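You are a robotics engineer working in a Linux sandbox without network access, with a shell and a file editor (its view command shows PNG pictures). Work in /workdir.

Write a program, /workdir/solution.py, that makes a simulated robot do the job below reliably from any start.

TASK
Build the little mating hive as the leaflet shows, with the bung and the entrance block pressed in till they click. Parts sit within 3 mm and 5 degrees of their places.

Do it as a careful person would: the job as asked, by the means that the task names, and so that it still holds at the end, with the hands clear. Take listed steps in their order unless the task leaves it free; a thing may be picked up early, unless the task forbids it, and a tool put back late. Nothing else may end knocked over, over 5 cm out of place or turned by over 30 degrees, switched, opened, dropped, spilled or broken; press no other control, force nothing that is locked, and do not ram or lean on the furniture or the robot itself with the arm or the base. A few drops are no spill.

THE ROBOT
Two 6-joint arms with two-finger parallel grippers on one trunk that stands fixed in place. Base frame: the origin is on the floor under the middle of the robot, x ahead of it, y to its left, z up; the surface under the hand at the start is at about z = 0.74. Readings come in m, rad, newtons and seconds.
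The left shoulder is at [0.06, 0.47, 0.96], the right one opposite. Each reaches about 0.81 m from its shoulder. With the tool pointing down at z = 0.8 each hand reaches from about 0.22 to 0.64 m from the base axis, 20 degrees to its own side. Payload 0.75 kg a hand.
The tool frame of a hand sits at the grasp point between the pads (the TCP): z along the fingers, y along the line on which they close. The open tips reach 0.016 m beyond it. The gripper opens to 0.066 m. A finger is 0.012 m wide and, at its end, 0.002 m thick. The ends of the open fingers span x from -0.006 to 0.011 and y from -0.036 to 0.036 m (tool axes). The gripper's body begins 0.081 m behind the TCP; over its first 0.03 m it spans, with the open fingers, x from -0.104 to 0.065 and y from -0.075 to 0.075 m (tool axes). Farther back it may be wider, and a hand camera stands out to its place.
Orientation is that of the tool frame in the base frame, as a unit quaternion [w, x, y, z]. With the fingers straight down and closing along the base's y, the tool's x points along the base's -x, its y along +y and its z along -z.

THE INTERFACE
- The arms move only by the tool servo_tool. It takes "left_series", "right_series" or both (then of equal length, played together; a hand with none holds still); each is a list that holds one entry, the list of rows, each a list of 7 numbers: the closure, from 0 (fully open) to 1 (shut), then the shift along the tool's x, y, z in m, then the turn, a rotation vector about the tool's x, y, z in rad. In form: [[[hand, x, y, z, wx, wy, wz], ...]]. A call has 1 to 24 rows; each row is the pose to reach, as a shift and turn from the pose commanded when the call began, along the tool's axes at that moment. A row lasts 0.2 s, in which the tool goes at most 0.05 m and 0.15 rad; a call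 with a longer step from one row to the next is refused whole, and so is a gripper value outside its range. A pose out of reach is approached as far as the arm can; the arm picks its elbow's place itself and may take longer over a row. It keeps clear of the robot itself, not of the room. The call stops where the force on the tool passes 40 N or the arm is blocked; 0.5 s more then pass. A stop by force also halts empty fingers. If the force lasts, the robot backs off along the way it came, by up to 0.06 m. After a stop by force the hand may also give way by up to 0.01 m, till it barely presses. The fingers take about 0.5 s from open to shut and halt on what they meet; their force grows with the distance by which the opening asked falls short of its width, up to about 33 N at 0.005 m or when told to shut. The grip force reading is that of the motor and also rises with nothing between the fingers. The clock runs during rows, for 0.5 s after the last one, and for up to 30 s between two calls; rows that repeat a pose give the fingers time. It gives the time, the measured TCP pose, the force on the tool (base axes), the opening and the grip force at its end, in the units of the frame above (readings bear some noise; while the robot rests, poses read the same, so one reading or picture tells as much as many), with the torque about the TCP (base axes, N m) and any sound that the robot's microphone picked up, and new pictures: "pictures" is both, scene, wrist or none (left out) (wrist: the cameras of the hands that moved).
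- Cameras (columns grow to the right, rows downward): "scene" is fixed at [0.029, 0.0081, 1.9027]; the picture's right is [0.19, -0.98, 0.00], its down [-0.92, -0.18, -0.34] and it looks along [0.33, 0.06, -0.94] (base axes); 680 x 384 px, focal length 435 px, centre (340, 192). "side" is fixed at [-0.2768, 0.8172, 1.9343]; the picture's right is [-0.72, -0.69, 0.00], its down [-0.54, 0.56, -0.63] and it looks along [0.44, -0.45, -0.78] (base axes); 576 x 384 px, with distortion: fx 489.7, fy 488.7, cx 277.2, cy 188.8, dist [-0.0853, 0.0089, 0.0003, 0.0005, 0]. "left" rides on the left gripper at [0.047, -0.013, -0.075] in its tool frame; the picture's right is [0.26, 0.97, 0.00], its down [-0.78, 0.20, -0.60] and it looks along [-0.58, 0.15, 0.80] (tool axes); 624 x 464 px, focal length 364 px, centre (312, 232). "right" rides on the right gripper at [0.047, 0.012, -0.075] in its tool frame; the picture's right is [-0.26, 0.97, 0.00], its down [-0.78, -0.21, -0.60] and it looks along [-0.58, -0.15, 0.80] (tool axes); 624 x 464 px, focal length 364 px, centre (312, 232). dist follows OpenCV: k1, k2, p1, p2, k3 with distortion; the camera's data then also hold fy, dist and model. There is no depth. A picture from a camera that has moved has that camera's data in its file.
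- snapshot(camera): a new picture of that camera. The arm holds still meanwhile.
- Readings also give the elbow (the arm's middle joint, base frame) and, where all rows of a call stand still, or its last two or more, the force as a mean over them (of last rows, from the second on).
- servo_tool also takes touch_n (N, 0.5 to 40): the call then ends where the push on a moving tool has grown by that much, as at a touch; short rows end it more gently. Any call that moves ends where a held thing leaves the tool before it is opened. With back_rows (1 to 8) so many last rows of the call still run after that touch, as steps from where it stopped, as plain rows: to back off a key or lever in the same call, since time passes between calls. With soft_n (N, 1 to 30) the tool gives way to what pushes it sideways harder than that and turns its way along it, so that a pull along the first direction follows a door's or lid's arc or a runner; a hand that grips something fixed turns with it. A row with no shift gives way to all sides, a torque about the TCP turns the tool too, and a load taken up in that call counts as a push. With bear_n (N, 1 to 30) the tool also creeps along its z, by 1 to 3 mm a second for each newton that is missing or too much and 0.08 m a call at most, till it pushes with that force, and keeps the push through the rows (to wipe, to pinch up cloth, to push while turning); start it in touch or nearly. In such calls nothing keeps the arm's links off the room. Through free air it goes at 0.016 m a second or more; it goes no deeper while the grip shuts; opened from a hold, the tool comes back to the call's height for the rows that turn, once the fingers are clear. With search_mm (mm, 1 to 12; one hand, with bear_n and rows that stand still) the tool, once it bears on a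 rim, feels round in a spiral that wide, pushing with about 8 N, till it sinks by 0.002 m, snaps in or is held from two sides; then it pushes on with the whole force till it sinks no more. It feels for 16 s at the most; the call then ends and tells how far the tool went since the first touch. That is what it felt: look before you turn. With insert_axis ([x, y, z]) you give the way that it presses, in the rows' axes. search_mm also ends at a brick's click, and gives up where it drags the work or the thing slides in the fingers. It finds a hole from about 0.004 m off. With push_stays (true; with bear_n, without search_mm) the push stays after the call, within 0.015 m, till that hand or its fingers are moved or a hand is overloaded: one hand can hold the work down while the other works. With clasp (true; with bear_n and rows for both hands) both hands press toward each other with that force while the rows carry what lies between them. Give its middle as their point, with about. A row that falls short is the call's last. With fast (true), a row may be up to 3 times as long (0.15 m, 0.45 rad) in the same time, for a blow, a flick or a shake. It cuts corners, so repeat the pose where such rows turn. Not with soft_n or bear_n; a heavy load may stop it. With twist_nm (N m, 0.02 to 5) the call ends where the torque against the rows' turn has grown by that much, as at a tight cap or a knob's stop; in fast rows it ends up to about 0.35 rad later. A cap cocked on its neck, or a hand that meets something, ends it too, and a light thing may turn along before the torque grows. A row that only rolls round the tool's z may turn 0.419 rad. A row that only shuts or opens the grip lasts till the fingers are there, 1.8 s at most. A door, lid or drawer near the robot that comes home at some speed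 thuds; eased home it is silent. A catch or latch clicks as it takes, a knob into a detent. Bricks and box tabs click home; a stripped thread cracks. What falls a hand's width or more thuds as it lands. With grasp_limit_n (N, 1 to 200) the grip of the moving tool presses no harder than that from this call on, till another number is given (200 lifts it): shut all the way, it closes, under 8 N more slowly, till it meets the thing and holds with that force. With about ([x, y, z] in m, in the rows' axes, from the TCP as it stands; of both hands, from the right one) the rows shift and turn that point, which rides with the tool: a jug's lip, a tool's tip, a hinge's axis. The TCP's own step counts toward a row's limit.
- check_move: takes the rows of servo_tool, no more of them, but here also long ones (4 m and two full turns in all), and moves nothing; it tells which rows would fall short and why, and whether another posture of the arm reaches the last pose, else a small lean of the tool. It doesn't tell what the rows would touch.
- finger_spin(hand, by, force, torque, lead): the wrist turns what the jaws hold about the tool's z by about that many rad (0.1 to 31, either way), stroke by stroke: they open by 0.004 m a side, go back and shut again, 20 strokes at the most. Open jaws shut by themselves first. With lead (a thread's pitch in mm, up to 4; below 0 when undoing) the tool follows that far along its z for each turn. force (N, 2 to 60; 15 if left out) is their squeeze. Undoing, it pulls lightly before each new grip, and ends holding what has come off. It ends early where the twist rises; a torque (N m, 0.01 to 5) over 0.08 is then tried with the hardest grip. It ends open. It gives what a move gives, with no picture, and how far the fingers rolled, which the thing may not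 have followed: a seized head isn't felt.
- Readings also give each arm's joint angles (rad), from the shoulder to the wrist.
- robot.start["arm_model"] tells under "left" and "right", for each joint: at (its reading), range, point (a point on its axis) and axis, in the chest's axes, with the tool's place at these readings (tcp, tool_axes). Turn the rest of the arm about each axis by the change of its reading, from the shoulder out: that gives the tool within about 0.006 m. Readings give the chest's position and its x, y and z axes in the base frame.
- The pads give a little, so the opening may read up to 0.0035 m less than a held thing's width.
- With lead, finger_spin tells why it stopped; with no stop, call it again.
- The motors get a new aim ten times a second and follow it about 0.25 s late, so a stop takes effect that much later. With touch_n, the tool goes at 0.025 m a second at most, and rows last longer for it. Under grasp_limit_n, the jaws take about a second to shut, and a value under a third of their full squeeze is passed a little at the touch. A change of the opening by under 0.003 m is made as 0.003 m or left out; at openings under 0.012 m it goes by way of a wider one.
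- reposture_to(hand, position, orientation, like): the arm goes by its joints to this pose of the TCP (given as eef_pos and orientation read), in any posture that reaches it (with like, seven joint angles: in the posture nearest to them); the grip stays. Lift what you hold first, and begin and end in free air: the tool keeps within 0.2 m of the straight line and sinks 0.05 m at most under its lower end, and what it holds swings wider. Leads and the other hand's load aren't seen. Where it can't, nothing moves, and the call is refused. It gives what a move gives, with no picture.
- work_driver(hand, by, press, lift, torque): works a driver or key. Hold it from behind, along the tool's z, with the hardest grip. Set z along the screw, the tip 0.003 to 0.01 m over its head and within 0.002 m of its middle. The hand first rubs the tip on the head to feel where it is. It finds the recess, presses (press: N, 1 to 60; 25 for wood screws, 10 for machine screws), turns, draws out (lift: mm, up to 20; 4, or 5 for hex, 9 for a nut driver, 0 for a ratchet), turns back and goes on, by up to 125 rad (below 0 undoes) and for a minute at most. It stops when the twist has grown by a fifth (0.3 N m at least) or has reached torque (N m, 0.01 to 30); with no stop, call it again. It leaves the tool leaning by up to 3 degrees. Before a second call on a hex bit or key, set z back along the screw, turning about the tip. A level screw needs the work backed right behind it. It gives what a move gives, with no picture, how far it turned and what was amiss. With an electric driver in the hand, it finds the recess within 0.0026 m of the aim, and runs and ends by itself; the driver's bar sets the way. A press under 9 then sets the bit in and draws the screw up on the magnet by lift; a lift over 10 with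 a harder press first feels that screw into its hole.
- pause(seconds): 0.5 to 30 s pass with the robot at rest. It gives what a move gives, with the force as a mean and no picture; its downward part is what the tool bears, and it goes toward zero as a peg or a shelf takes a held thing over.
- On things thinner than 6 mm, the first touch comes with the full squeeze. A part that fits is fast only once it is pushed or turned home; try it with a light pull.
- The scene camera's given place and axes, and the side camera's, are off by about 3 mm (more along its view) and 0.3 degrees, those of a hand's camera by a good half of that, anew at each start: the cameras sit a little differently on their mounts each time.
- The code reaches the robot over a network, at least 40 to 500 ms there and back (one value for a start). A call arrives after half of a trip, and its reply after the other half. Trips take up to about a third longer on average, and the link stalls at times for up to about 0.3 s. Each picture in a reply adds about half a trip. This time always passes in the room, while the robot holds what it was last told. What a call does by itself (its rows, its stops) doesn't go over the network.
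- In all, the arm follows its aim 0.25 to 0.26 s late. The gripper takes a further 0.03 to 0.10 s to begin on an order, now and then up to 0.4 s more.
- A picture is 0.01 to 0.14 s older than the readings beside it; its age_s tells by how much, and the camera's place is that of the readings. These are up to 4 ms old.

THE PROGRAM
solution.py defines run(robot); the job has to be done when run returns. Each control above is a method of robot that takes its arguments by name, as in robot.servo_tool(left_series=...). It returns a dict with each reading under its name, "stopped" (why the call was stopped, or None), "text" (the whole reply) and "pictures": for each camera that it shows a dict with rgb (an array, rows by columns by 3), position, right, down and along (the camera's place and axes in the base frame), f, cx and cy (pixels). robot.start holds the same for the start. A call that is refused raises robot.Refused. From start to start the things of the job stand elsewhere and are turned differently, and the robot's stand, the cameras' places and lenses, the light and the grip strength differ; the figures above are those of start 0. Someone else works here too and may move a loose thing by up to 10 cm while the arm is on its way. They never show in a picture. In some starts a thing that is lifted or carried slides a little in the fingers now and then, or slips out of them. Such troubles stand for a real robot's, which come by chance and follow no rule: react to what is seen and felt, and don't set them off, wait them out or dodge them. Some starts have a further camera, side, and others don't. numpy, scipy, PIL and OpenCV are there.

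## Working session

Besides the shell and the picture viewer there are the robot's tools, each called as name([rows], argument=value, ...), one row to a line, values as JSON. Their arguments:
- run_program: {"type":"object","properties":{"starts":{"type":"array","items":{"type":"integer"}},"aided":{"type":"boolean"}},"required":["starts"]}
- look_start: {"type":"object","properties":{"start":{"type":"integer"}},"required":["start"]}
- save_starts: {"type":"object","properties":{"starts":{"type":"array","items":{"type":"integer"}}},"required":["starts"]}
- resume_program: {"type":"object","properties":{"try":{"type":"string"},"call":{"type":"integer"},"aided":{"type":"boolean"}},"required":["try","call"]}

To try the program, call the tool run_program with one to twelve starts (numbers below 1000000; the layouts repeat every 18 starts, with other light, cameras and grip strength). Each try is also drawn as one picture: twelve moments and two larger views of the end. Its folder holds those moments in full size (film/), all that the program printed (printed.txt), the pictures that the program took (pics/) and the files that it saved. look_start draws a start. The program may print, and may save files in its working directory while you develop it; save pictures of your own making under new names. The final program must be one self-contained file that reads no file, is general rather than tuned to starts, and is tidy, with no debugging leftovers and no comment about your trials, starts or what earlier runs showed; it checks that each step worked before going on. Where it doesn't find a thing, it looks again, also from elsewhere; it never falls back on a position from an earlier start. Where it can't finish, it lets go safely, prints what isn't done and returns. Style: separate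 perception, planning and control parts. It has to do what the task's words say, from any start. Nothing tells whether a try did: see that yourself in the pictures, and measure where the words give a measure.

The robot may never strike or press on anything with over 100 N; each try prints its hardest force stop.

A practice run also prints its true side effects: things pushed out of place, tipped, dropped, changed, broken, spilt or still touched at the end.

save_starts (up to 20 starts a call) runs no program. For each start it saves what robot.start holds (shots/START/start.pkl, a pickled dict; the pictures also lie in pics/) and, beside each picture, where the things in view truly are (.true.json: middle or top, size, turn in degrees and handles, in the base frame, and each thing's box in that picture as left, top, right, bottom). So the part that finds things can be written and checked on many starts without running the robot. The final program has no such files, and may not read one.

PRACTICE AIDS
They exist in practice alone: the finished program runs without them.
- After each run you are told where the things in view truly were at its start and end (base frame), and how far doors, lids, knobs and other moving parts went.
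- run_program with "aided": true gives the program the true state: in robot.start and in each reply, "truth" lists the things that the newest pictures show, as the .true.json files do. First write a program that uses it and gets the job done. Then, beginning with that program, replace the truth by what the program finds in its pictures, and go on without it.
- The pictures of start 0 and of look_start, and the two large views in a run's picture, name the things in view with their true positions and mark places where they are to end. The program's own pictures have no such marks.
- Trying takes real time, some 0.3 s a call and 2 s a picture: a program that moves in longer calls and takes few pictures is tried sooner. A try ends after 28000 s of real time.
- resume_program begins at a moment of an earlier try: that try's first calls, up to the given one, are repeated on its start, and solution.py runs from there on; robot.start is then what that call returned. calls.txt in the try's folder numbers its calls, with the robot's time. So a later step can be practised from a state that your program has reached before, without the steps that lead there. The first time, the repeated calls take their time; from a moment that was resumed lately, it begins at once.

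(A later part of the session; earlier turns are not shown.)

```bash
cd /workdir; cat dev/src/10_geometry.py dev/src/20_models.py
```

```text
"""Builds the little mating hive with two soft arms and their cameras.

The hive floor is drawn to a station near the left arm, which fits every part
in the leaflet's order. The right arm hands it what it cannot reach, watches
each fit from the side and backs the hive while the entrance block is pressed.

Parts of this file: geometry, models, perception, planning, control, the job.
Lengths are metres, except in the shape tables, which are millimetres.
"""
import contextlib
import functools
import heapq
import itertools

import cv2
import numpy as np
from scipy.spatial.transform import Rotation


# ============================================================ geometry

def pose(rotation=None, position=(0, 0, 0)):
    """A 4x4 pose, or a stack of them."""
    rotation = np.eye(3) if rotation is None else np.asarray(rotation)
    position = np.asarray(position, float)
    out = np.zeros(np.broadcast_shapes(rotation.shape[:-2], position.shape[:-1]) + (4, 4))
    out[..., :3, :3], out[..., :3, 3], out[..., 3, 3] = rotation, position, 1
    return out


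def turn(axis, angle):
    """The pose that turns about x, y or z (axis 0, 1 or 2)."""
    i, j = (axis + 1) % 3, (axis + 2) % 3
    out = np.zeros(np.shape(angle) + (4, 4))
    out[..., axis, axis] = out[..., 3, 3] = 1
    out[..., i, i] = out[..., j, j] = np.cos(angle)
    out[..., j, i] = np.sin(angle)
    out[..., i, j] = -np.sin(angle)
    return out


def shift(x=0.0, y=0.0, z=0.0):
    return pose(None, np.stack(np.broadcast_arrays(x, y, z), -1))


def mm(x=0.0, y=0.0, z=0.0):
    return shift(x / 1000, y / 1000, z / 1000)


def inverse(T):
    back = np.swapaxes(T[..., :3, :3], -1, -2)
    return pose(back, -(back @ T[..., :3, 3:])[..., 0])


def apply(T, points):
    return np.asarray(points) @ np.swapaxes(T[..., :3, :3], -1, -2) + T[..., None, :3, 3]


def from_vector(v):
    """The pose given by a shift and a rotation vector."""
    return pose(Rotation.from_rotvec(v[3:]).as_matrix(), v[:3])


def to_vector(T):
    return np.r_[T[:3, 3], Rotation.from_matrix(T[:3, :3]).as_rotvec()]


def difference(goal, now):
    """The shift and rotation vector, in base axes, from one pose to another."""
    return to_vector(pose(goal[:3, :3] @ now[:3, :3].T, goal[:3, 3] - now[:3, 3]))


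def blend(start, end, share):
    step = difference(end, start) * share
    return pose(from_vector(step)[:3, :3] @ start[:3, :3], start[:3, 3] + step[:3])


def line(start, end, step=0.01):
    """Poses from start to end, the start left out."""
    way = difference(end, start)
    count = int(max(np.linalg.norm(way[:3]), 0.15 * np.linalg.norm(way[3:])) / step) + 1
    return np.array([blend(start, end, (k + 1) / count) for k in range(count)])


def adjoint(T):
    """Carries a small motion given in the frame T into T's parent frame."""
    out = np.zeros((6, 6))
    out[:3, :3] = out[3:, 3:] = T[:3, :3]
    out[:3, 3:] = np.cross(T[:3, 3], T[:3, :3].T).T
    return out


def yaw_of(T):
    return np.arctan2(T[..., 1, 0], T[..., 0, 0])


def wrap(angle):
    return (angle + np.pi) % (2 * np.pi) - np.pi


def on_table(x, y, yaw):
    return shift(x, y, TABLE) @ turn(2, yaw)


# ============================================================ models

TABLE = 0.74
HANDS = ('left', 'right')
DOWN = np.diag([-1.0, 1.0, -1.0, 1.0])

# The robot's platform and its trunk.
ROBOT_BOXES = np.array([[(-0.5, 0.194), (-0.7, 0.7), (0.795, 0.835)],
                        [(-0.2, 0.07), (-0.07, 0.07), (0.0, 2.0)]])


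class Shape:
    """A part made of boxes and round pieces, with the edges a camera can see.

    boxes: (x0, x1, y0, y1, z0, z1, material); material None cuts away.
    rounds: (radius, z0, z1) about the z axis.  rings: (x, radius, z) edges.
    bulk: coarser boxes for collision tests, if the boxes are too many.
    spots: (x, y, z, material) colours seen from above, besides those of the boxes' tops.
    blunt: (x, y) half sizes within which the edges are rounded and count for less.
    """

    PIECE = 12

    def __init__(self, boxes=(), rounds=(), rings=(), bulk=None, spots=(), blunt=(0, 0), upright_edges=True):
        spans = np.sort(np.array([b[:6] for b in boxes], float).reshape(-1, 3, 2))
        edges = self._box_edges(spans, [b[6] for b in boxes]) if boxes else []
        edges = [e for e in edges if upright_edges or e[0, 2] == e[1, 2]]
        pieces, owners = [], []
        for number, (a, b) in enumerate(edges):
            cuts = np.linspace(a, b, int(np.ceil(np.linalg.norm(b - a) / self.PIECE)) + 1)
            pieces += zip(cuts[:-1], cuts[1:])
            owners += [number] * (len(cuts) - 1)
        for number, (x, radius, z) in enumerate(rings):
            for k, a in enumerate(np.arange(16) * np.pi / 8):
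                middle = np.array([x + radius * np.cos(a), radius * np.sin(a), z])
                half = np.array([-np.sin(a), np.cos(a), 0]) * radius * 0.15
                pieces.append((middle - half, middle + half))
                owners.append(len(edges) + 4 * number + k // 4)
        self.pieces, self.owners = np.array(pieces) / 1000, np.array(owners)
        self.sharpness = np.where((np.abs(pieces)[..., :2] < blunt).all((1, 2)), 0.25, 1)
        self.solids = spans[[b[6] is not None for b in boxes]] / 1000
        self.rounds = np.array(rounds, float).reshape(-1, 3) / 1000
        self.bulk = self.solids if bulk is None else np.sort(np.reshape(bulk, (-1, 3, 2))) / 1000
        self.bounds = np.stack([self.bulk[..., 0].min(0), self.bulk[..., 1].max(0)], -1)
        self.skin, self.corners = skin(self.bulk), np.array(list(itertools.product(*self.bounds)))
        spots = list(spots)
        for (xs, ys, zs), box in zip(spans, boxes):
            across = [np.linspace(*s, 2 * int(np.ptp(s) ** 0.5 / 4 + 1) + 1)[1::2] for s in (xs, ys)]
            spots += [(x, y, zs[1], box[6]) for x, y in itertools.product(*across) if box[6]]
        self.spots, self.materials = np.array([s[:3] for s in spots]) / 1000, [s[3] for s in spots]

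    @staticmethod
    def _box_edges(spans, materials):
        """Edges of the union of the boxes, and seams between materials."""
        grid = [np.unique(spans[:, a]) for a in range(3)]
        names = [None] + sorted({m for m in materials if m})
        cells = np.zeros([len(g) + 1 for g in grid], int)
        for span, material in zip(spans, materials):
            where = tuple(slice(*(np.searchsorted(grid[a], span[a]) + 1)) for a in range(3))
            cells[where] = names.index(material)
        edges = []
        for axis in range(3):
            u, v = [k for k in range(3) if k != axis]
            c = cells.transpose(u, v, axis)
            a, b, d, e = c[:-1, :-1], c[1:, :-1], c[1:, 1:], c[:-1, 1:]
            flat = ((a == b) & (d == e)) | ((a == e) & (b == d))
            kind = (~flat & (a * b * d * e == 0)) * (1 + a + 8 * b + 64 * d + 512 * e)
            for i, j in zip(*np.nonzero(kind.any(2))):
                breaks = np.nonzero(np.diff(kind[i, j]))[0]
                for k0, k1 in zip(breaks[:-1], breaks[1:]):
                    if kind[i, j, k0 + 1]:
                        edge = np.zeros((2, 3))
                        edge[:, u], edge[:, v] = grid[u][i], grid[v][j]
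                        edge[:, axis] = grid[axis][[k0, k1]]
                        edges.append(edge)
        return edges


def skin(boxes, step=0.024):
    """Points spread over the faces of some boxes."""
    points = []
    for box in boxes:
        axes = [np.linspace(low, high, int((high - low) / step) + 2) for low, high in box]
        grid = np.stack(np.meshgrid(*axes), -1).reshape(-1, 3)
        points.append(grid[((grid == box[:, 0]) | (grid == box[:, 1])).any(1)])
    return np.concatenate(points)


CORNERS = list(itertools.product((-1, 1), (-1, 1)))


def floor_shape():
    base = [(-125, 125, -78, 78, 0, 15, 'pine'), (-55, 55, -108, -78, 0, 14, 'yellow')]
    post = [(99, 120.1, 51.7, 72.9), (94, 99, 64.9, 72.9), (112.1, 120.1, 46.8, 51.7),
            (94, 101.9, 46.8, 51.7), (94, 99, 51.7, 54.7)]
    posts = [(i * a, i * b, j * c, j * d, 15, 140, 'beech')
             for i, j in CORNERS for a, b, c, d in post]
    bulk = [b[:6] for b in base] + [(i * 94, i * 120, j * 47, j * 73, 15, 140) for i, j in CORNERS]
    return Shape(base + posts, bulk=bulk)


def long_wall_shape(inward, paint, cuts=()):
    y0, y1 = inward * 4.5, inward * 12.5
    teeth = [(-92, -87), (-69.3, -53.9), (-36.3, -20.9), (-3.3, 12.3), (29.8, 40.2), (53.9, 59)]
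    boxes = [(-98, 98, -4.5, 4.5, 0, 100, paint), (-92, 59, y0, y1, 72, 84, 'beech')]
    boxes += [(a, b, y0, y1, 84, 89.7, 'beech') for a, b in teeth]
    return Shape(boxes + list(cuts), bulk=[boxes[0][:6], (-92, 59, y0, y1, 72, 90)])


def rack_shape():
    rails = [(-121, 121, y + s * 5.5, y + s * 14.7, 8, 22, 'grey')
             for y in (-56, 0, 56) for s in (-1, 1)]
    return Shape([(-122, 122, -74, 74, 0, 8, 'grey')] + rails, bulk=[(-122, 122, -74, 74, 0, 22)])


def holder_shape():
    rails = [(-118, 118, s * 47, s * 58, 85, 96, 'grey') for s in (-1, 1)]
    legs = [(i * 107, i * 118, j * 47, j * 58, 6, 85, 'grey') for i, j in CORNERS]
    return Shape([(-118, 118, -58, 58, 0, 6, 'grey')] + rails + legs)


def frame_shape():
    top = (-8, 8, -54, 54, -14, 0, 'beech')
    bars = [(-8, 8, s * 37, s * 44, -90, -14, 'beech') for s in (-1, 1)]
    bars += [(-8, 8, -44, 44, -90, -83, 'beech'), (-1.5, 1.5, -37, 37, -83, -14, 'wax')]
    return Shape([top] + bars, bulk=[top[:6], (-8, 8, -44, 44, -90, -14)])


SHAPES = {
    'floor': floor_shape(),
    'rack': rack_shape(),
    'holder': holder_shape(),
    'back wall': long_wall_shape(-1, 'blue'),
    'front wall': long_wall_shape(1, 'yellow', [(-20.3, 20.3, -4.5, 4.5, 3.2, 13.2, None)]),
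    'end wall': Shape([(-51, 51, -4.5, 4.5, 0, 100, 'white')]),
    'block': Shape([(-24, 24, -16, 0, 0, 16, 'red'), (-19.7, 19.7, 0, 9, 4, 12.2, 'pine')]),
    'feeder': Shape([(-20, 20, -44, 44, 0, 80, 'green'), (-17.7, 17.7, -41.7, 41.7, 3, 80, None),
                     (-17, 17, -3, 3, 3, 96, 'green')], upright_edges=False,
                    spots=[(15 * i, 39 * j, z, 'green') for i, j in CORNERS for z in (0, 80)]),
    'excluder': Shape([(-6, 6, -54, 54, -14, 0, 'white'), (-2, 2, -46, 46, -97, -14, 'steel')]),
    'frame': frame_shape(),
    'crown': Shape([(-111, 111, -45.5, 45.5, 0, 8, 'pine'), (-92.5, 92.5, -64, 64, 0, 8, 'pine'),
                    (-38.5, 38.5, -8.6, 8.6, 8, 22, 'beech')],
                   rings=[(78, 12.4, 8)], spots=[(78, 0, 8, 'shade')]),
    'bung': Shape(rounds=[(15.6, 7.6, 19.4), (13.6, 19.4, 21.4), (11.8, 0, 7.6)],
                  rings=[(0, 13.8, 21.5), (0, 15.75, 19.5), (0, 15.75, 7.5)],
                  bulk=[(-14, 14, -14, 14, 0, 21.5)],
                  spots=[(6 * i, 6 * j, 21.5, 'brown') for i, j in CORNERS]),
    'roof': Shape([(-128.5, 128.5, -81.5, 81.5, 0, 28.7, 'red'),
                   (-109, 109, -10.2, 10.2, 28.7, 45.5, 'red')], blunt=(110, 11)),
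}

# The leaflet's steps: name, shape, and place on the floor (x to the right, y to the back).
QUARTER = turn(2, np.pi / 2)
LEAFLET = [
    ('back wall', 'back wall', mm(0, 59.8, 15.8)),
    ('left wall', 'end wall', mm(-107, 0, 15.8) @ QUARTER),
    ('right wall', 'end wall', mm(107, 0, 15.8) @ QUARTER),
    ('front wall', 'front wall', mm(0, -59.8, 15.8)),
    ('block', 'block', mm(0, -64.3, 15.8)),
    ('feeder', 'feeder', mm(78, 0, 15.8)),
    ('excluder', 'excluder', mm(47, 0, 113.8)),
    ('frame 1', 'frame', mm(-78, 0, 113.8)),
    ('frame 2', 'frame', mm(-45, 0, 113.8)),
    ('frame 3', 'frame', mm(-12, 0, 113.8)),
    ('frame 4', 'frame', mm(21, 0, 113.8)),
    ('crown', 'crown', mm(0, 0, 115.8)),
    ('bung', 'bung', mm(78, 0, 116.5)),
    ('roof', 'roof', mm(0, 0, 122)),
]
KINDS = {name: kind for name, kind, _ in LEAFLET}
PLACES = {name: place for name, _, place in LEAFLET}

# The slots of the two stands in which parts are delivered.
SLOTS = {
    'back wall': ('rack', mm(0, 56, 8)),
    'front wall': ('rack', mm(0, 0, 8)),
    'left wall': ('rack', mm(-68, -56, 8)),
    'right wall': ('rack', mm(68, -56, 8)),
    'excluder': ('holder', mm(94, 0, 110)),
    'frame 1': ('holder', mm(47, 0, 110)),
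    'frame 2': ('holder', mm(0, 0, 110)),
    'frame 3': ('holder', mm(-47, 0, 110)),
    'frame 4': ('holder', mm(-94, 0, 110)),
}

# The gripper in its tool frame: a finger is a stack of (z0, z1, x0, x1, thickness).
FULL_OPENING = 0.066
FINGER = np.array([(6, 16, -4, 9, 5), (-4, 6, -9, 12, 8), (-16, -4, -14, 16, 13),
                   (-30, -16, -21, 23, 19), (-52, -30, -30, 31, 25), (-76, -52, -23, 23, 25)]) / 1000
HAND_BOXES = np.array([(-26, 26, -76, 76, -102, -76), (44, 68, -26, 26, -90, -62),
                       (-108, -45, -30, 30, -138, -93), (-45, 45, -26, 26, -135, -84),
                       (-32, 32, -32, 32, -200, -135)]).reshape(-1, 3, 2) / 1000

# What a finger hides, more closely: a wedge bounded by planes (normal, distance), and its root.
FINGER_WEDGE = np.array([(0, -1, 0, 0.3), (0, -1, -0.08, 0.8), (0, 0, 1, 17), (0, 0, -1, 76), (1, 0.25, 0.32, 15),
                         (-1, 0.25, 0.32, 9), (0, 1, 0.36, 9), (0, 1, 0, 27), (1, 0, 0, 32)]) * [1, 1, 1, 0.001]
FINGER_ROOT = np.array([[(-26, 24.5), (12, 34), (-76, -42)]]) / 1000


def gripper_boxes(opening):
    fingers = [[(x0, x1), sorted((s * opening / 2, s * (opening / 2 + thickness))), (z0, z1)]
               for s in (-1, 1) for z0, z1, x0, x1, thickness in FINGER]
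    return np.concatenate([fingers, HAND_BOXES])


class Kinematics:
    """Forward and inverse kinematics of one arm, for single poses or stacks."""

    UPPER, FORE, HAND = (0.0596, 0.3), 0.3, 0.1997
    LOW = np.array([-2.9, -1.7, 0.3, -2.85, 0.05, -2.85])
    HIGH = np.array([2.9, 1.15, 2.95, 2.85, 2.1, 2.85])

    def __init__(self, hand):
        self.sign = -1 if hand == 'left' else 1
        self.shoulder = np.array([0.06, -0.47 * self.sign, 0.96])

    def frames(self, q):
        """The frames of the six joints and of the tool."""
        q = np.moveaxis(np.asarray(q, float), -1, 0)
        links = [turn(2, self.sign * q[0]), turn(1, q[1]),
                 shift(self.UPPER[0], 0, self.UPPER[1]) @ turn(1, q[2]), turn(2, self.sign * q[3]),
                 shift(z=self.FORE) @ turn(1, q[4]), turn(2, self.sign * q[5]), shift(z=self.HAND)]
        return list(itertools.accumulate(links, np.matmul, initial=shift(*self.shoulder)))[1:]

    def forward(self, q):
        return self.frames(q)[-1]

    def jacobian(self, q, at=None):
        """The motion of a point on the hand, the TCP if left out, for each joint."""
        frames = self.frames(q)
        at = frames[-1][:3, 3] if at is None else at
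        axes = [f[:3, k] * (self.sign if k == 2 else 1) for f, k in zip(frames, (2, 1, 1, 2, 1, 2))]
        return np.array([np.r_[np.cross(a, at - f[:3, 3]), a] for a, f in zip(axes, frames)]).T

    def inverse(self, T):
        """Joint angles for tool poses; NaN where the arm doesn't reach."""
        x, y, z = np.moveaxis(T[..., :3, 3] - self.HAND * T[..., :3, 2] - self.shoulder, -1, 0)
        upper, bend = np.hypot(*self.UPPER), np.arctan2(*self.UPPER)
        cosine = (x * x + y * y + z * z - upper ** 2 - self.FORE ** 2) / (2 * upper * self.FORE)
        elbow = np.arccos(np.clip(cosine, -1, 1))
        lift = np.arctan2(np.hypot(x, y), z) - np.arctan2(self.FORE * np.sin(elbow),
                                                          upper + self.FORE * np.cos(elbow))
        waist = np.arctan2(y, x)
        M = np.swapaxes(turn(2, waist) @ turn(1, lift + elbow), -1, -2) @ T
        q = np.stack([self.sign * waist, lift - bend, elbow + bend,
                      self.sign * np.arctan2(M[..., 1, 2], M[..., 0, 2]),
                      np.arccos(np.clip(M[..., 2, 2], -1, 1)),
                      self.sign * np.arctan2(M[..., 2, 1], -M[..., 2, 0])], -1)
        return np.where(((q > self.LOW) & (q < self.HIGH)).all(-1, keepdims=True), q, np.nan)
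```

```bash
cd /workdir; cat dev/src/60_lookout.py
```

```text
# ============================================================ the job

# How far a pose may be off: along x, y, z in metres and about them in radians.
LYING = np.array([0.005, 0.005, 0.0002, 0.001, 0.001, 0.04])
NUDGED = np.array([0.0006, 0.0006, 0, 0, 0, 0.004])
SLOTTED = np.array([0.001, 0.001, 0.0002, 0.008, 0.008, 0.005])
GRIPPED = np.array([0.0012, 0.0004, 0.0015, 0.015, 0.025, 0.015])
SEATED = np.array([0.0007, 0.0007, 0.0004, 0.006, 0.006, 0.008])
ASKEW = np.array([0.003, 0.003, 0.003, 0.05, 0.05, 0.04])


class Lookout:
    """Finds things: over the whole table with the scene camera, and closely with the hands' cameras."""

    ORDER = ('roof', 'rack', 'holder', 'floor', 'crown', 'feeder', 'block', 'bung')
    LIKELY, SURE = 0.3, 0.47

    def __init__(self, rig):
        self.rig, self.world = rig, rig.world

    def free_arms(self):
        return [arm for arm in self.rig.arms.values() if not self.world.riders(arm.hand)]

    def park(self):
        for arm in self.rig.arms.values():
            arm.withdraw(PARKED)

    def survey(self, camera='scene'):
        picture = self.rig.picture(camera)
        return Survey(picture, self.world.camera(picture))

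    def detect(self, survey, thing, around=None, within=0.14):
        """Searches a picture for a thing that stands on the table, clear of the others."""
        others = GapMap([(self.world.pose(other), other.shape.bounds[None])
                         for other in self.world.lying() if other is not thing])

        def allowed(points):
            near = around is None or np.linalg.norm(points[..., :2] - around[:2, 3], axis=-1) < within
            free = others.gap(np.eye(4), points[..., None, :]) > 0.008
            return near & free & (points[..., 1] < self.world.left_edge)

        return survey.find(Template(self.world, thing), allowed)

    def first_survey(self):
        world, unsure = self.world, []
        world.keep_out = [np.array([(0.2, 1), (-1, 1), (0, 0.9)])]
        self.park()
        survey = self.survey()
        for thing in world.known():
            world.forget(thing)
        for name in self.ORDER:
            thing = world[name]
            for part, (stand, slot) in SLOTS.items():
                if stand == name:
                    world.put(world[part], thing, slot, SLOTTED)
            world.put(thing, None, np.eye(4), LYING)
            score, thing.local = self.detect(survey, thing)
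            unsure += [thing] * bool(score < self.SURE or name == 'holder')
        points = np.concatenate([apply(world.pose(thing), thing.shape.skin) for thing in world.lying()])
        world.front_edge, world.left_edge = survey.table_edges(points[:, 0].min(), points[:, 1].max())
        x, y = world.pose(world['floor'])[:2, 3]
        world.keep_out = [np.array([(x + 0.175, 1.2), (y - 0.22, y + 0.22), (0, 1.1)])]
        self.calibrate(0)
        for thing in unsure:
            if not self.sight(thing):
                self.hunt(thing)

    def calibrate(self, share):
        """Has each free hand look at the floor from two places, to learn how far its arm is out of true."""
        floor = self.world['floor']
        for arm in reversed(self.free_arms()):
            self.world.mistrust(arm.hand, share)
            tried = []
            if not all(self.sight(floor, arm, tried) for _ in range(2)):
                self.world.mistrust(arm.hand, 0.7)
                self.hunt(floor)
                raise Trouble(f'the {arm.hand.name} camera does not find the floor where it should be')

    def in_sight(self, thing, eye):
        """Whether the arms leave most of a thing open to view."""
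        points = apply(self.world.pose(thing), thing.shape.skin)
        hidden = np.zeros(len(points), bool)
        for hand in self.world.hands.values():
            room = arm_boxes(hand, self.world.joints(hand), hand.opening)
            room += [(inverse(self.world.pose(held)), held.shape.bulk) for held in self.world.riders(hand)]
            for back, boxes in room:
                start = apply(back, [eye])[0]
                hidden |= crosses_boxes(start, apply(back, points) - start, boxes + [-0.01, 0.01])
        return hidden.mean() < 0.15

    def glance(self):
        """Follows up the things that the scene camera shows to have been moved."""
        world, survey = self.world, self.survey()
        for thing in world.lying():
            if self.in_sight(thing, survey.camera[:3, 3]):
                here = world.pose(thing)
                score, at = self.detect(survey, thing, here)
                swing = abs(np.sin(yaw_of(at) - yaw_of(here))) * thing.shape.bounds[0, 1] * (thing.kind != 'bung')
                away = np.linalg.norm((at - here)[:2, 3])
                if score > self.SURE and away + swing > 0.025:
                    if away < 0.025 or score > self.detect(survey, thing, here, 0.02)[0] + 0.12:
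                        at = max(self.either_way(thing, at), key=lambda guess: guess[:3, 0] @ here[:3, 0])
                        world.put(thing, None, at, LYING)

    def group(self, thing):
        """A thing first, then all that stands together with it."""
        base = self.world.base(thing)
        return [thing] + [other for other in [base] + self.world.riders(base) if other is not thing]

    def confirm(self, thing, pictures):
        """Whether the pictures show a thing that stands about where it is thought to."""
        world, group, base = self.world, self.group(thing), self.world.base(thing)
        if world.fit(group, pictures):
            return True
        if base is not thing:
            return self.confirm(base, pictures) and bool(
                world.fit(group, pictures)
                or world.search(group, pictures, base, [world.relative(thing, base)], ASKEW)
                or self.follow_riders(base, pictures) and world.fit(group, pictures))
        if (world.search(group, pictures, None, self.either_way(thing, world.pose(thing)), 1.5 * LYING)
                or self.follow_riders(thing, pictures)):
            return True
        score, at = self.detect(Survey(pictures[0], world.camera(pictures[0])), thing, world.pose(thing))
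        return score > self.LIKELY and bool(world.search(group, pictures, None, self.either_way(thing, at), LYING))

    def follow_riders(self, stand, pictures):
        """Finds a stand by its own edges, then the parts that have been pushed along in it."""
        world = self.world
        if stand.kind not in ('rack', 'holder') or not world.fit([stand], pictures):
            return False
        pushed = [part for part in world.riders(stand) if not world.fit([part], pictures)]
        while pushed:
            part = pushed.pop()
            taken = GapMap([(world.pose(other), other.shape.bulk) for other in world.riders(stand)
                            if other is not part and other not in pushed])
            guesses = shift(x=np.linspace(-0.06, 0.06, 15)) @ world.relative(part, stand)
            free = taken.gap(world.pose(stand) @ guesses, footprint(part.shape.bulk)) > -0.005
            world.search([part], pictures, stand, guesses[free], ASKEW * [1, 0.5, 0.2, 0.3, 0.5, 1.5])
        return bool(world.fit(self.group(stand), pictures))

    @staticmethod
    def either_way(thing, at):
        """A pose, and the same turned round if the thing then looks much the same from afar."""
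        middle = shift(*thing.shape.bounds.mean(1))
        turns = [0, np.pi] if thing.kind in ('block', 'crown', 'holder') else [0]
        return at @ middle @ turn(2, np.array(turns)) @ inverse(middle)

    def view(self, arm, points, distance, height=1.0, room=None, avoid=(), face=None):
        """Takes a hand to where its camera sees some points."""
        opening = arm.hand.opening
        if not self.world.riders(arm.hand):
            arm.prepare(opening := FULL_OPENING)
        room = room or Room(self.world, arm.hand, opening=opening)
        arm.travel(plan_view(arm.hand, room, points, distance, height, arm.q, avoid, opening, face))

    def view_thing(self, arm, thing, avoid=()):
        points = apply(self.world.pose(thing), thing.shape.corners)
        points = points.mean(0) + 0.7 * (points - points.mean(0))
        self.view(arm, points, 0.2 + 0.3 * np.ptp(thing.shape.bounds[0]), avoid=avoid)

    def clear_for(self, arm):
        """Gets the other arm out of the way of one that is to work on the table."""
        other = self.rig.arms[self.world.other(arm.hand).name]
        if other.pose[1, 3] * other.kin.sign > -0.2:
            other.travel(READY)

    def sight(self, thing, arm=None, tried=None):
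        """Looks at a thing with a hand's camera, from several places if need be. Tells whether it is there."""
        world, tried = self.world, [] if tried is None else tried
        if arm is None:
            arm = min(self.free_arms(), key=lambda arm: np.linalg.norm(arm.kin.shoulder - world.pose(thing)[:3, 3]))
        self.clear_for(arm)
        for _ in range(3):
            self.view_thing(arm, thing, tried)
            tried.append(arm.q)
            pictures = [self.rig.picture(arm.hand.name)]
            if self.confirm(thing, pictures):
                guesses = self.either_way(thing, world.pose(thing))
                if thing.parent is None and len(guesses) > 1:
                    world.search(self.group(thing), pictures, None, guesses, 0.3 * LYING)
                return True
        return False

    def locate(self, thing, arm=None):
        """Makes sure of a thing's place; if it has gone from there, searches for it."""
        if not self.sight(thing, arm):
            base = self.world.base(thing)
            if base is thing or not self.sight(base, arm):
                self.hunt(base)
            else:
                self.world.forget(thing)
            raise Trouble(f'the {thing.name} was not where it had been')

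    def hunt(self, thing):
        """Searches the whole table for a thing: with the scene camera, then with the hands' cameras."""
        world, last = self.world, self.world.pose(thing)
        self.park()
        spots = sorted(([0.42, y, TABLE] for y in (-0.3, -0.05, 0.2, 0.48)), key=lambda p: abs(p[1] - last[1, 3]))
        for spot in [None] + spots:
            camera = 'scene'
            if spot:
                camera = 'left' if spot[1] > 0 else 'right'
                self.clear_for(self.rig.arms[camera])
                self.view(self.rig.arms[camera], np.array([spot]), 0.36, 1.3)
            survey = self.survey(camera)
            for around in (last, None):
                score, at = self.detect(survey, thing, around)
                if score > self.LIKELY:
                    world.put(thing, None, at, LYING)
                    if self.sight(thing):
                        return
        world.put(thing, None, last, LYING)
        raise Trouble(f'the {thing.name} cannot be found')

    def find_fallen(self, thing):
        """Looks for a part that has got away: in the stand or hive that it was over, then on the table."""
        world, last = self.world, thing.last_seen
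        seats = [('floor', PLACES[thing.name])] + [SLOTS[name] for name in SLOTS if name == thing.name]
        for name, seat in seats:
            over = inverse(world.pose(world[name])) @ last
            if np.linalg.norm((over - seat)[:2, 3]) < 0.04:
                world.put(thing, world[name], shift(*over[:2, 3], seat[2, 3]) @ turn(2, yaw_of(over)), ASKEW)
                if self.sight(thing):
                    return
        world.put(thing, None, on_table(*last[:2, 3], yaw_of(last)) @ shift(z=-thing.shape.bounds[2, 0]), LYING)
        try:
            self.hunt(thing)
        except Trouble:
            world.forget(thing)
            thing.last_seen = last
            raise
```

```bash
cd /workdir; cat dev/src/62_handling.py dev/src/66_job.py
```

```text
class Handling:
    """Takes parts up, passes them on and sets them down."""

    def __init__(self, rig, lookout):
        self.rig, self.world, self.lookout = rig, rig.world, lookout

    def reach(self, arm, thing, tool, opening, look):
        """Brings the open fingers round a thing, checking on it from just above."""
        back = shift(z=-0.045)
        arm.prepare(opening)
        arm.travel(arm.solve(self.world.pose(thing) @ tool @ back))
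        for _ in range(3):
            look()
            off = np.linalg.norm(arm.error(self.world.pose(thing) @ tool @ back)[:3])
            if off > 0.03:
                raise Trouble(f'the {thing.name} has moved')
            if off < 0.005:
                break
            arm.straight(self.world.pose(thing) @ tool @ back)
        goal = self.world.pose(thing) @ tool
        arm.straight(goal @ shift(z=-0.03), 0.01)
        arm.settle(goal @ shift(z=-0.03), 0.0015, tries=2)
        arm.straight(goal, 0.01)
        arm.settle(goal, 0.0015, tries=2)

    def reach_down(self, arm, thing, tool):
        """Reaches for a thing that stands on the table or on another."""
        def look():
            if not self.lookout.confirm(thing, [self.rig.picture(arm.hand.name)]):
                raise Trouble(f'the {thing.name} is not under the hand')

        self.reach(arm, thing, tool, GRIPS[thing.kind].opening, look)

    @staticmethod
    def shut_on(arm, thing, limit=200):
        width = GRIPS[thing.kind].width
        arm.grip(0, grasp_limit_n=limit)
        if not width - 0.0045 < arm.hand.opening < width + (0.003 if limit == 200 else 0.012):
            raise Trouble(f'the fingers have missed the {thing.name}')

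    def take_hold(self, arm, thing, grip, limit=200):
        """Shuts the fingers and takes the thing to be held in the given grip."""
        self.shut_on(arm, thing, limit)
        off = to_vector(inverse(grip @ PAD) @ self.world.relative(arm.hand, thing) @ PAD) * [1, 0, 1, 0, 1, 0]
        pad = grip @ PAD @ from_vector(off)
        self.world.put(thing, arm.hand, PAD @ inverse(pad), GRIPPED * (1 if limit == 200 else 2), pad)

    def loosen(self, thing, share):
        """Allows for a held part having moved in the fingers."""
        self.world.doubt(thing, GRIPPED * share, self.world.relative(thing.parent, thing) @ PAD)

    @staticmethod
    def has_slipped(thing):
        return thing.parent.opening < GRIPS[thing.kind].width - 0.0045

    def check_held(self, thing, pictures):
        """Finds how a part sits in the fingers now."""
        world, hand = self.world, thing.parent
        if self.has_slipped(thing):
            raise Trouble(f'the {thing.name} has slipped from the fingers')
        held, spread = world.relative(thing, hand), GRIPPED * [3, 1, 3, 1.5, 3, 1.5]
        guesses = PAD @ turn(1, np.array([0, -0.15, 0.15, -0.35, 0.35])) @ inverse(PAD) @ held
        for unanimous in (True, False)[:len(pictures)]:
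            if (world.fit([thing], pictures, unanimous=unanimous)
                    or world.search([thing], pictures, hand, guesses, spread, inverse(held) @ PAD, unanimous=unanimous)):
                return
        if not world.fit([thing], pictures, 0.6):
            raise Trouble(f'the {thing.name} is not seen in the fingers')

    def ease_out(self, arm, thing, tool, grip):
        """Lifts a part with the hand tipped: the grip stays light till the part has swung into line."""
        at, slotted, clear = self.world.pose(thing), thing.parent is self.world['rack'], arm.pose[2, 3] + 0.026
        self.take_hold(arm, thing, grip, 10)
        if slotted:
            pad, wrist = (grip @ PAD)[:3, 3], arm.kin.HAND + PAD[2, 3]
            foot, lean = shift(*pad[:2]), to_vector(tool @ inverse(grip)) * [0, 0, 0, 1, 1, 1]
            leaning = shift(z=0.012) @ foot @ from_vector(lean * wrist / (wrist + pad[2])) @ inverse(foot)
            arm.straight(at @ leaning @ grip, 0.003, free=False)
        arm.lift((0.016 if slotted else 0.028) * self.world.pose(thing)[:3, 2], 0.004, 0.008)
        for _ in range(2):
            if arm.pose[2, 3] < clear - 0.003:
                arm.lift([0, 0, clear + 0.002 - arm.pose[2, 3]], step=0.008)
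        arm.grip(0, grasp_limit_n=200)

    def pick(self, arm, thing, number, tool):
        """Lifts a part clear of its support, in the grip of this number."""
        world, grip = self.world, GRIPS[thing.kind].tools[number]
        self.reach_down(arm, thing, tool)
        rise = 0.03 if thing.parent is None else 0.14 if thing.parent.kind == 'floor' else 0.11
        if np.allclose(tool, grip):
            self.take_hold(arm, thing, grip)
            arm.lift([0, 0, 0.028], 0.015, 0.008)
        else:
            self.ease_out(arm, thing, tool, grip)
        arm.lift((rise - 0.028) * world.pose(thing)[:3, 2])
        self.check_held(thing, [self.rig.picture(arm.hand.name)])

    def let_go(self, arm, thing, support, at, spread, gap=0.012):
        """Opens the fingers, leaves the thing on its support, and draws back."""
        self.world.put(thing, support, at, spread)
        with contextlib.suppress(Stopped):
            self.rig.relax([arm])
        arm.grip(GRIPS[thing.kind].width + gap)
        arm.lift(-0.05 * arm.pose[:3, 2], 0.03)

    def set_down(self, arm, thing, at):
        def tool(rise):
            return shift(z=rise) @ at @ self.world.relative(arm.hand, thing)

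        arm.travel(arm.solve(tool(0.035)))
        self.check_held(thing, [self.rig.picture(arm.hand.name)])
        arm.straight(tool(0.008), 0.01)
        arm.straight(tool(-0.003), 0.005, free=False)
        now = self.world.pose(thing)
        self.let_go(arm, thing, None, shift(*now[:2, 3], at[2, 3]) @ turn(2, yaw_of(now)), 0.5 * LYING)

    def pass_on(self, thing):
        """The right hand gives the part that it holds to the left."""
        world, grips = self.world, GRIPS[thing.kind]
        left, right = self.rig.arms.values()
        held = world.relative(right.hand, thing)
        costs, poses = meeting_costs(world, thing, [grips.nearest(held)])
        room = Room(world, right.hand, other_arm=False)
        for _, k, i in cheapest(costs):
            if room.tool_clearance(poses[i] @ held) > 0.025:
                break
        else:
            raise Trouble(f'no place to pass the {thing.name} on')
        self.make_way(left, right, right.solve(poses[i] @ held))
        right.travel(right.solve(poses[i] @ held))
        self.loosen(thing, 0.5)
        self.reach(left, thing, grips.tools[k], grips.opening,
                   lambda: self.check_held(thing, [self.rig.picture(name) for name in HANDS]))
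        self.take_hold(left, thing, grips.tools[k])
        self.loosen(thing, 1)
        right.grip(grips.opening + 0.01)
        right.lift(-0.06 * right.pose[:3, 2], 0.03)

    def make_way(self, arm, mover, posture):
        """Draws an arm back if the other one needs its place."""
        room = Room(self.world, arm.hand)
        room.add_arm(mover.hand, posture, mover.hand.opening)
        for thing in self.world.riders(mover.hand):
            room.add(thing, mover.kin.forward(posture) @ self.world.relative(thing, mover.hand))
        if room.clearance(arm.q)[0] < 0.04:
            arm.travel(READY)

    def get_clear(self, arm):
        """Takes a hand away from whatever it was at, and notes if it has lost its part."""
        world = self.world
        for thing in world.riders(arm.hand):
            arm.grip(0, grasp_limit_n=200)
            if self.has_slipped(thing):
                world.forget(thing)
            else:
                self.loosen(thing, 1)
                foot = apply(world.pose(thing), thing.shape.skin)[:, 2].min()
                return arm.lift([0, 0, max(TABLE + 0.155 - foot, 0.01)], step=0.01)
        arm.grip(arm.hand.opening + 0.01)
        room = Room(world, arm.hand)
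        if room.clearance(arm.q)[0] < 0.02:
            arm.lift(plan_retreat(room, arm.pose))


class Job:
    """Goes through the leaflet. Each step starts from what is known, so it can be taken up again."""

    PASSED_ON = ('excluder', 'frame', 'roof')
    TRIES = 6

    def __init__(self, robot):
        self.world = World()
        self.rig = Rig(robot, self.world)
        self.left, self.right = self.rig.arms.values()
        self.lookout = Lookout(self.rig)
        self.handling = Handling(self.rig, self.lookout)
        self.floor = self.world['floor']
        self.plan, self.station_cost = Floorplan(self.world), 0.0

    def is_done(self, thing):
        if thing.kind in ('block', 'bung'):
            return thing.clicked and thing.parent is self.floor
        return thing.parent is self.floor and misfit(thing, self.world.relative(thing, self.floor)) < 1

    def to_do(self):
        return [self.world[name] for name in PLACES if not self.is_done(self.world[name])]

    def park_part(self, thing, way):
        """Sets a part down out of the floor's way, where the left hand can take it as it needs to."""
        arm = self.rig.arms[plan_parking(self.world, thing, way)[0].name]
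        self.lookout.locate(thing, arm)
        hand, number, tool, at = plan_parking(self.world, thing, way)
        if hand is arm.hand:
            self.handling.pick(arm, thing, number, tool)
            self.handling.set_down(arm, thing, at)

    def put_back(self):
        """Sets down whatever the hands hold."""
        for arm in self.rig.arms.values():
            for thing in self.world.riders(arm.hand):
                self.handling.set_down(arm, thing, plan_setting_down(self.world, thing))

    def drag(self, way):
        """Draws the floor some way over the table, by one of its posts."""
        world, arm, floor = self.world, self.left, self.floor
        self.lookout.clear_for(arm)
        tool, poses = plan_stroke(world, way)
        self.handling.reach_down(arm, floor, tool)
        self.handling.shut_on(arm, floor)
        start, held = world.pose(floor), world.relative(floor, arm.hand)
        corners = np.r_[start[None], poses] @ inverse(held)
        with contextlib.suppress(Stopped):
            arm.follow(arm.solve(np.concatenate([line(a, b) for a, b in zip(corners, corners[1:])])), 0.008, False, 3)
        at = arm.pose @ held
        at = on_table(*at[:2, 3], yaw_of(at))
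        self.handling.let_go(arm, floor, None, at, LYING, FULL_OPENING)
        self.lookout.view_thing(arm, floor)
        post = shift(*(tool @ PAD)[:2, 3])
        lag = np.sign(wrap(yaw_of(start) - yaw_of(at))) * np.radians([4, 12, -4, 20, 28, -12])
        guesses = at @ post @ turn(2, lag) @ inverse(post)
        if not world.search(self.lookout.group(floor), [self.rig.picture('left')], None, guesses, LYING, post):
            self.lookout.locate(floor, arm)

    def bring_floor(self):
        """Clears the way and draws the floor to its station."""
        world = self.world
        self.put_back()
        for name in self.plan.MOVABLE:
            if world[name].local is None:
                self.lookout.find_fallen(world[name])
        for _ in range(16):
            self.lookout.glance()
            way, gain = self.plan.plan()
            arrived = gain < 0.45
            if arrived:
                way = world.pose(self.floor)[None]
            in_way = [thing for thing in self.plan.movable() if is_in_way(world, thing, way, 0 if arrived else 0.014)
                      or not arrived and is_awkward(world, thing, way[-1])]
            if in_way:
                self.park_part(in_way[0], way)
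            elif arrived:
                break
            else:
                self.drag(way)
        self.station_cost = self.plan.work_cost(world.pose(self.floor))

    def take(self, thing):
        """Picks a part up: with the left hand if it can take it as its place asks, or else with the right."""
        world, station = self.world, self.world.pose(self.floor)
        for _ in range(3):
            if thing.parent is None and thing.kind not in self.PASSED_ON and is_awkward(world, thing, station):
                self.park_part(thing, station[None])
        onward = {self.left: fitting_costs(self.left.kin, thing, station)}
        if thing.kind in self.PASSED_ON:
            onward[self.right] = meeting_costs(world, thing, slice(None))[0].min((1, 2)) + 0.3 * GRIPS[thing.kind].costs
        arm = min(onward, key=lambda arm: (picking_costs(world, arm.hand, thing)[0] + onward[arm]).min())
        self.lookout.locate(thing, arm)
        costs, tools = picking_costs(world, arm.hand, thing)
        for number, in cheapest(costs + onward[arm], 1):
            return self.handling.pick(arm, thing, number, tools[number])
        raise Trouble(f'the {thing.name} cannot be reached')

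    def build(self, thing):
        """Gets a part from wherever it is into its place."""
        world = self.world
        if thing.local is None:
            self.lookout.find_fallen(thing)
        if self.is_done(thing):
            return
        if thing.parent is self.left.hand and thing.name not in SLOTS and is_cramped(world, thing):
            self.put_back()
        method = {'block': BlockFitting, 'bung': BungFitting}.get(thing.kind, Fitting)
        sticks = thing.parent is self.floor and method is not Fitting and method(self, thing).has_entered()
        if not (isinstance(thing.parent, Hand) or sticks):
            self.lookout.glance()
            is_open = world['crown'].parent is not self.floor
            if is_open and self.plan.work_cost(world.pose(self.floor)) > self.station_cost + 2:
                self.bring_floor()
            self.take(thing)
        if thing.parent is self.right.hand:
            self.handling.pass_on(thing)
        method(self, thing).fit()
        if not self.is_done(thing):
            raise Trouble(f'the {thing.name} is not in its place')

    def recover(self, thoroughly):
        """Gets the hands clear after trouble and, if asked, looks over the whole table again."""
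        arms = sorted(self.rig.arms.values(), key=lambda arm: len(self.world.riders(arm.hand)))
        for arm in arms:
            with contextlib.suppress(Trouble):
                self.handling.get_clear(arm)
        for arm in 2 * arms:
            with contextlib.suppress(Trouble):
                arm.withdraw(READY)
        if thoroughly and self.floor.local is not None:
            with contextlib.suppress(Trouble):
                self.lookout.park()
                self.lookout.glance()
                self.lookout.calibrate(0.15)

    def attempt(self, step, *arguments):
        for count in range(self.TRIES):
            try:
                return step(*arguments)
            except Trouble as trouble:
                print(f'{trouble}.')
                self.recover(thoroughly=count % 2 == 1)
        raise Trouble('it has been tried often enough')

    def work(self):
        self.attempt(self.lookout.first_survey)
        self.attempt(self.bring_floor)
        for _ in range(len(LEAFLET) + 3):
            if self.to_do():
                self.attempt(self.build, self.to_do()[0])

    def finish(self):
        """Leaves the hands empty and clear, and tells how the job stands."""
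        for step in (self.put_back, self.lookout.park):
            with contextlib.suppress(Trouble):
                step()
        left_over = ', '.join(thing.name for thing in self.to_do())
        print(f'Not done: {left_over}.' if left_over else 'The hive is built.')


def run(robot):
    job = Job(robot)
    try:
        job.work()
    except Trouble as trouble:
        print(f'Stopping: {trouble}.')
    job.finish()
```

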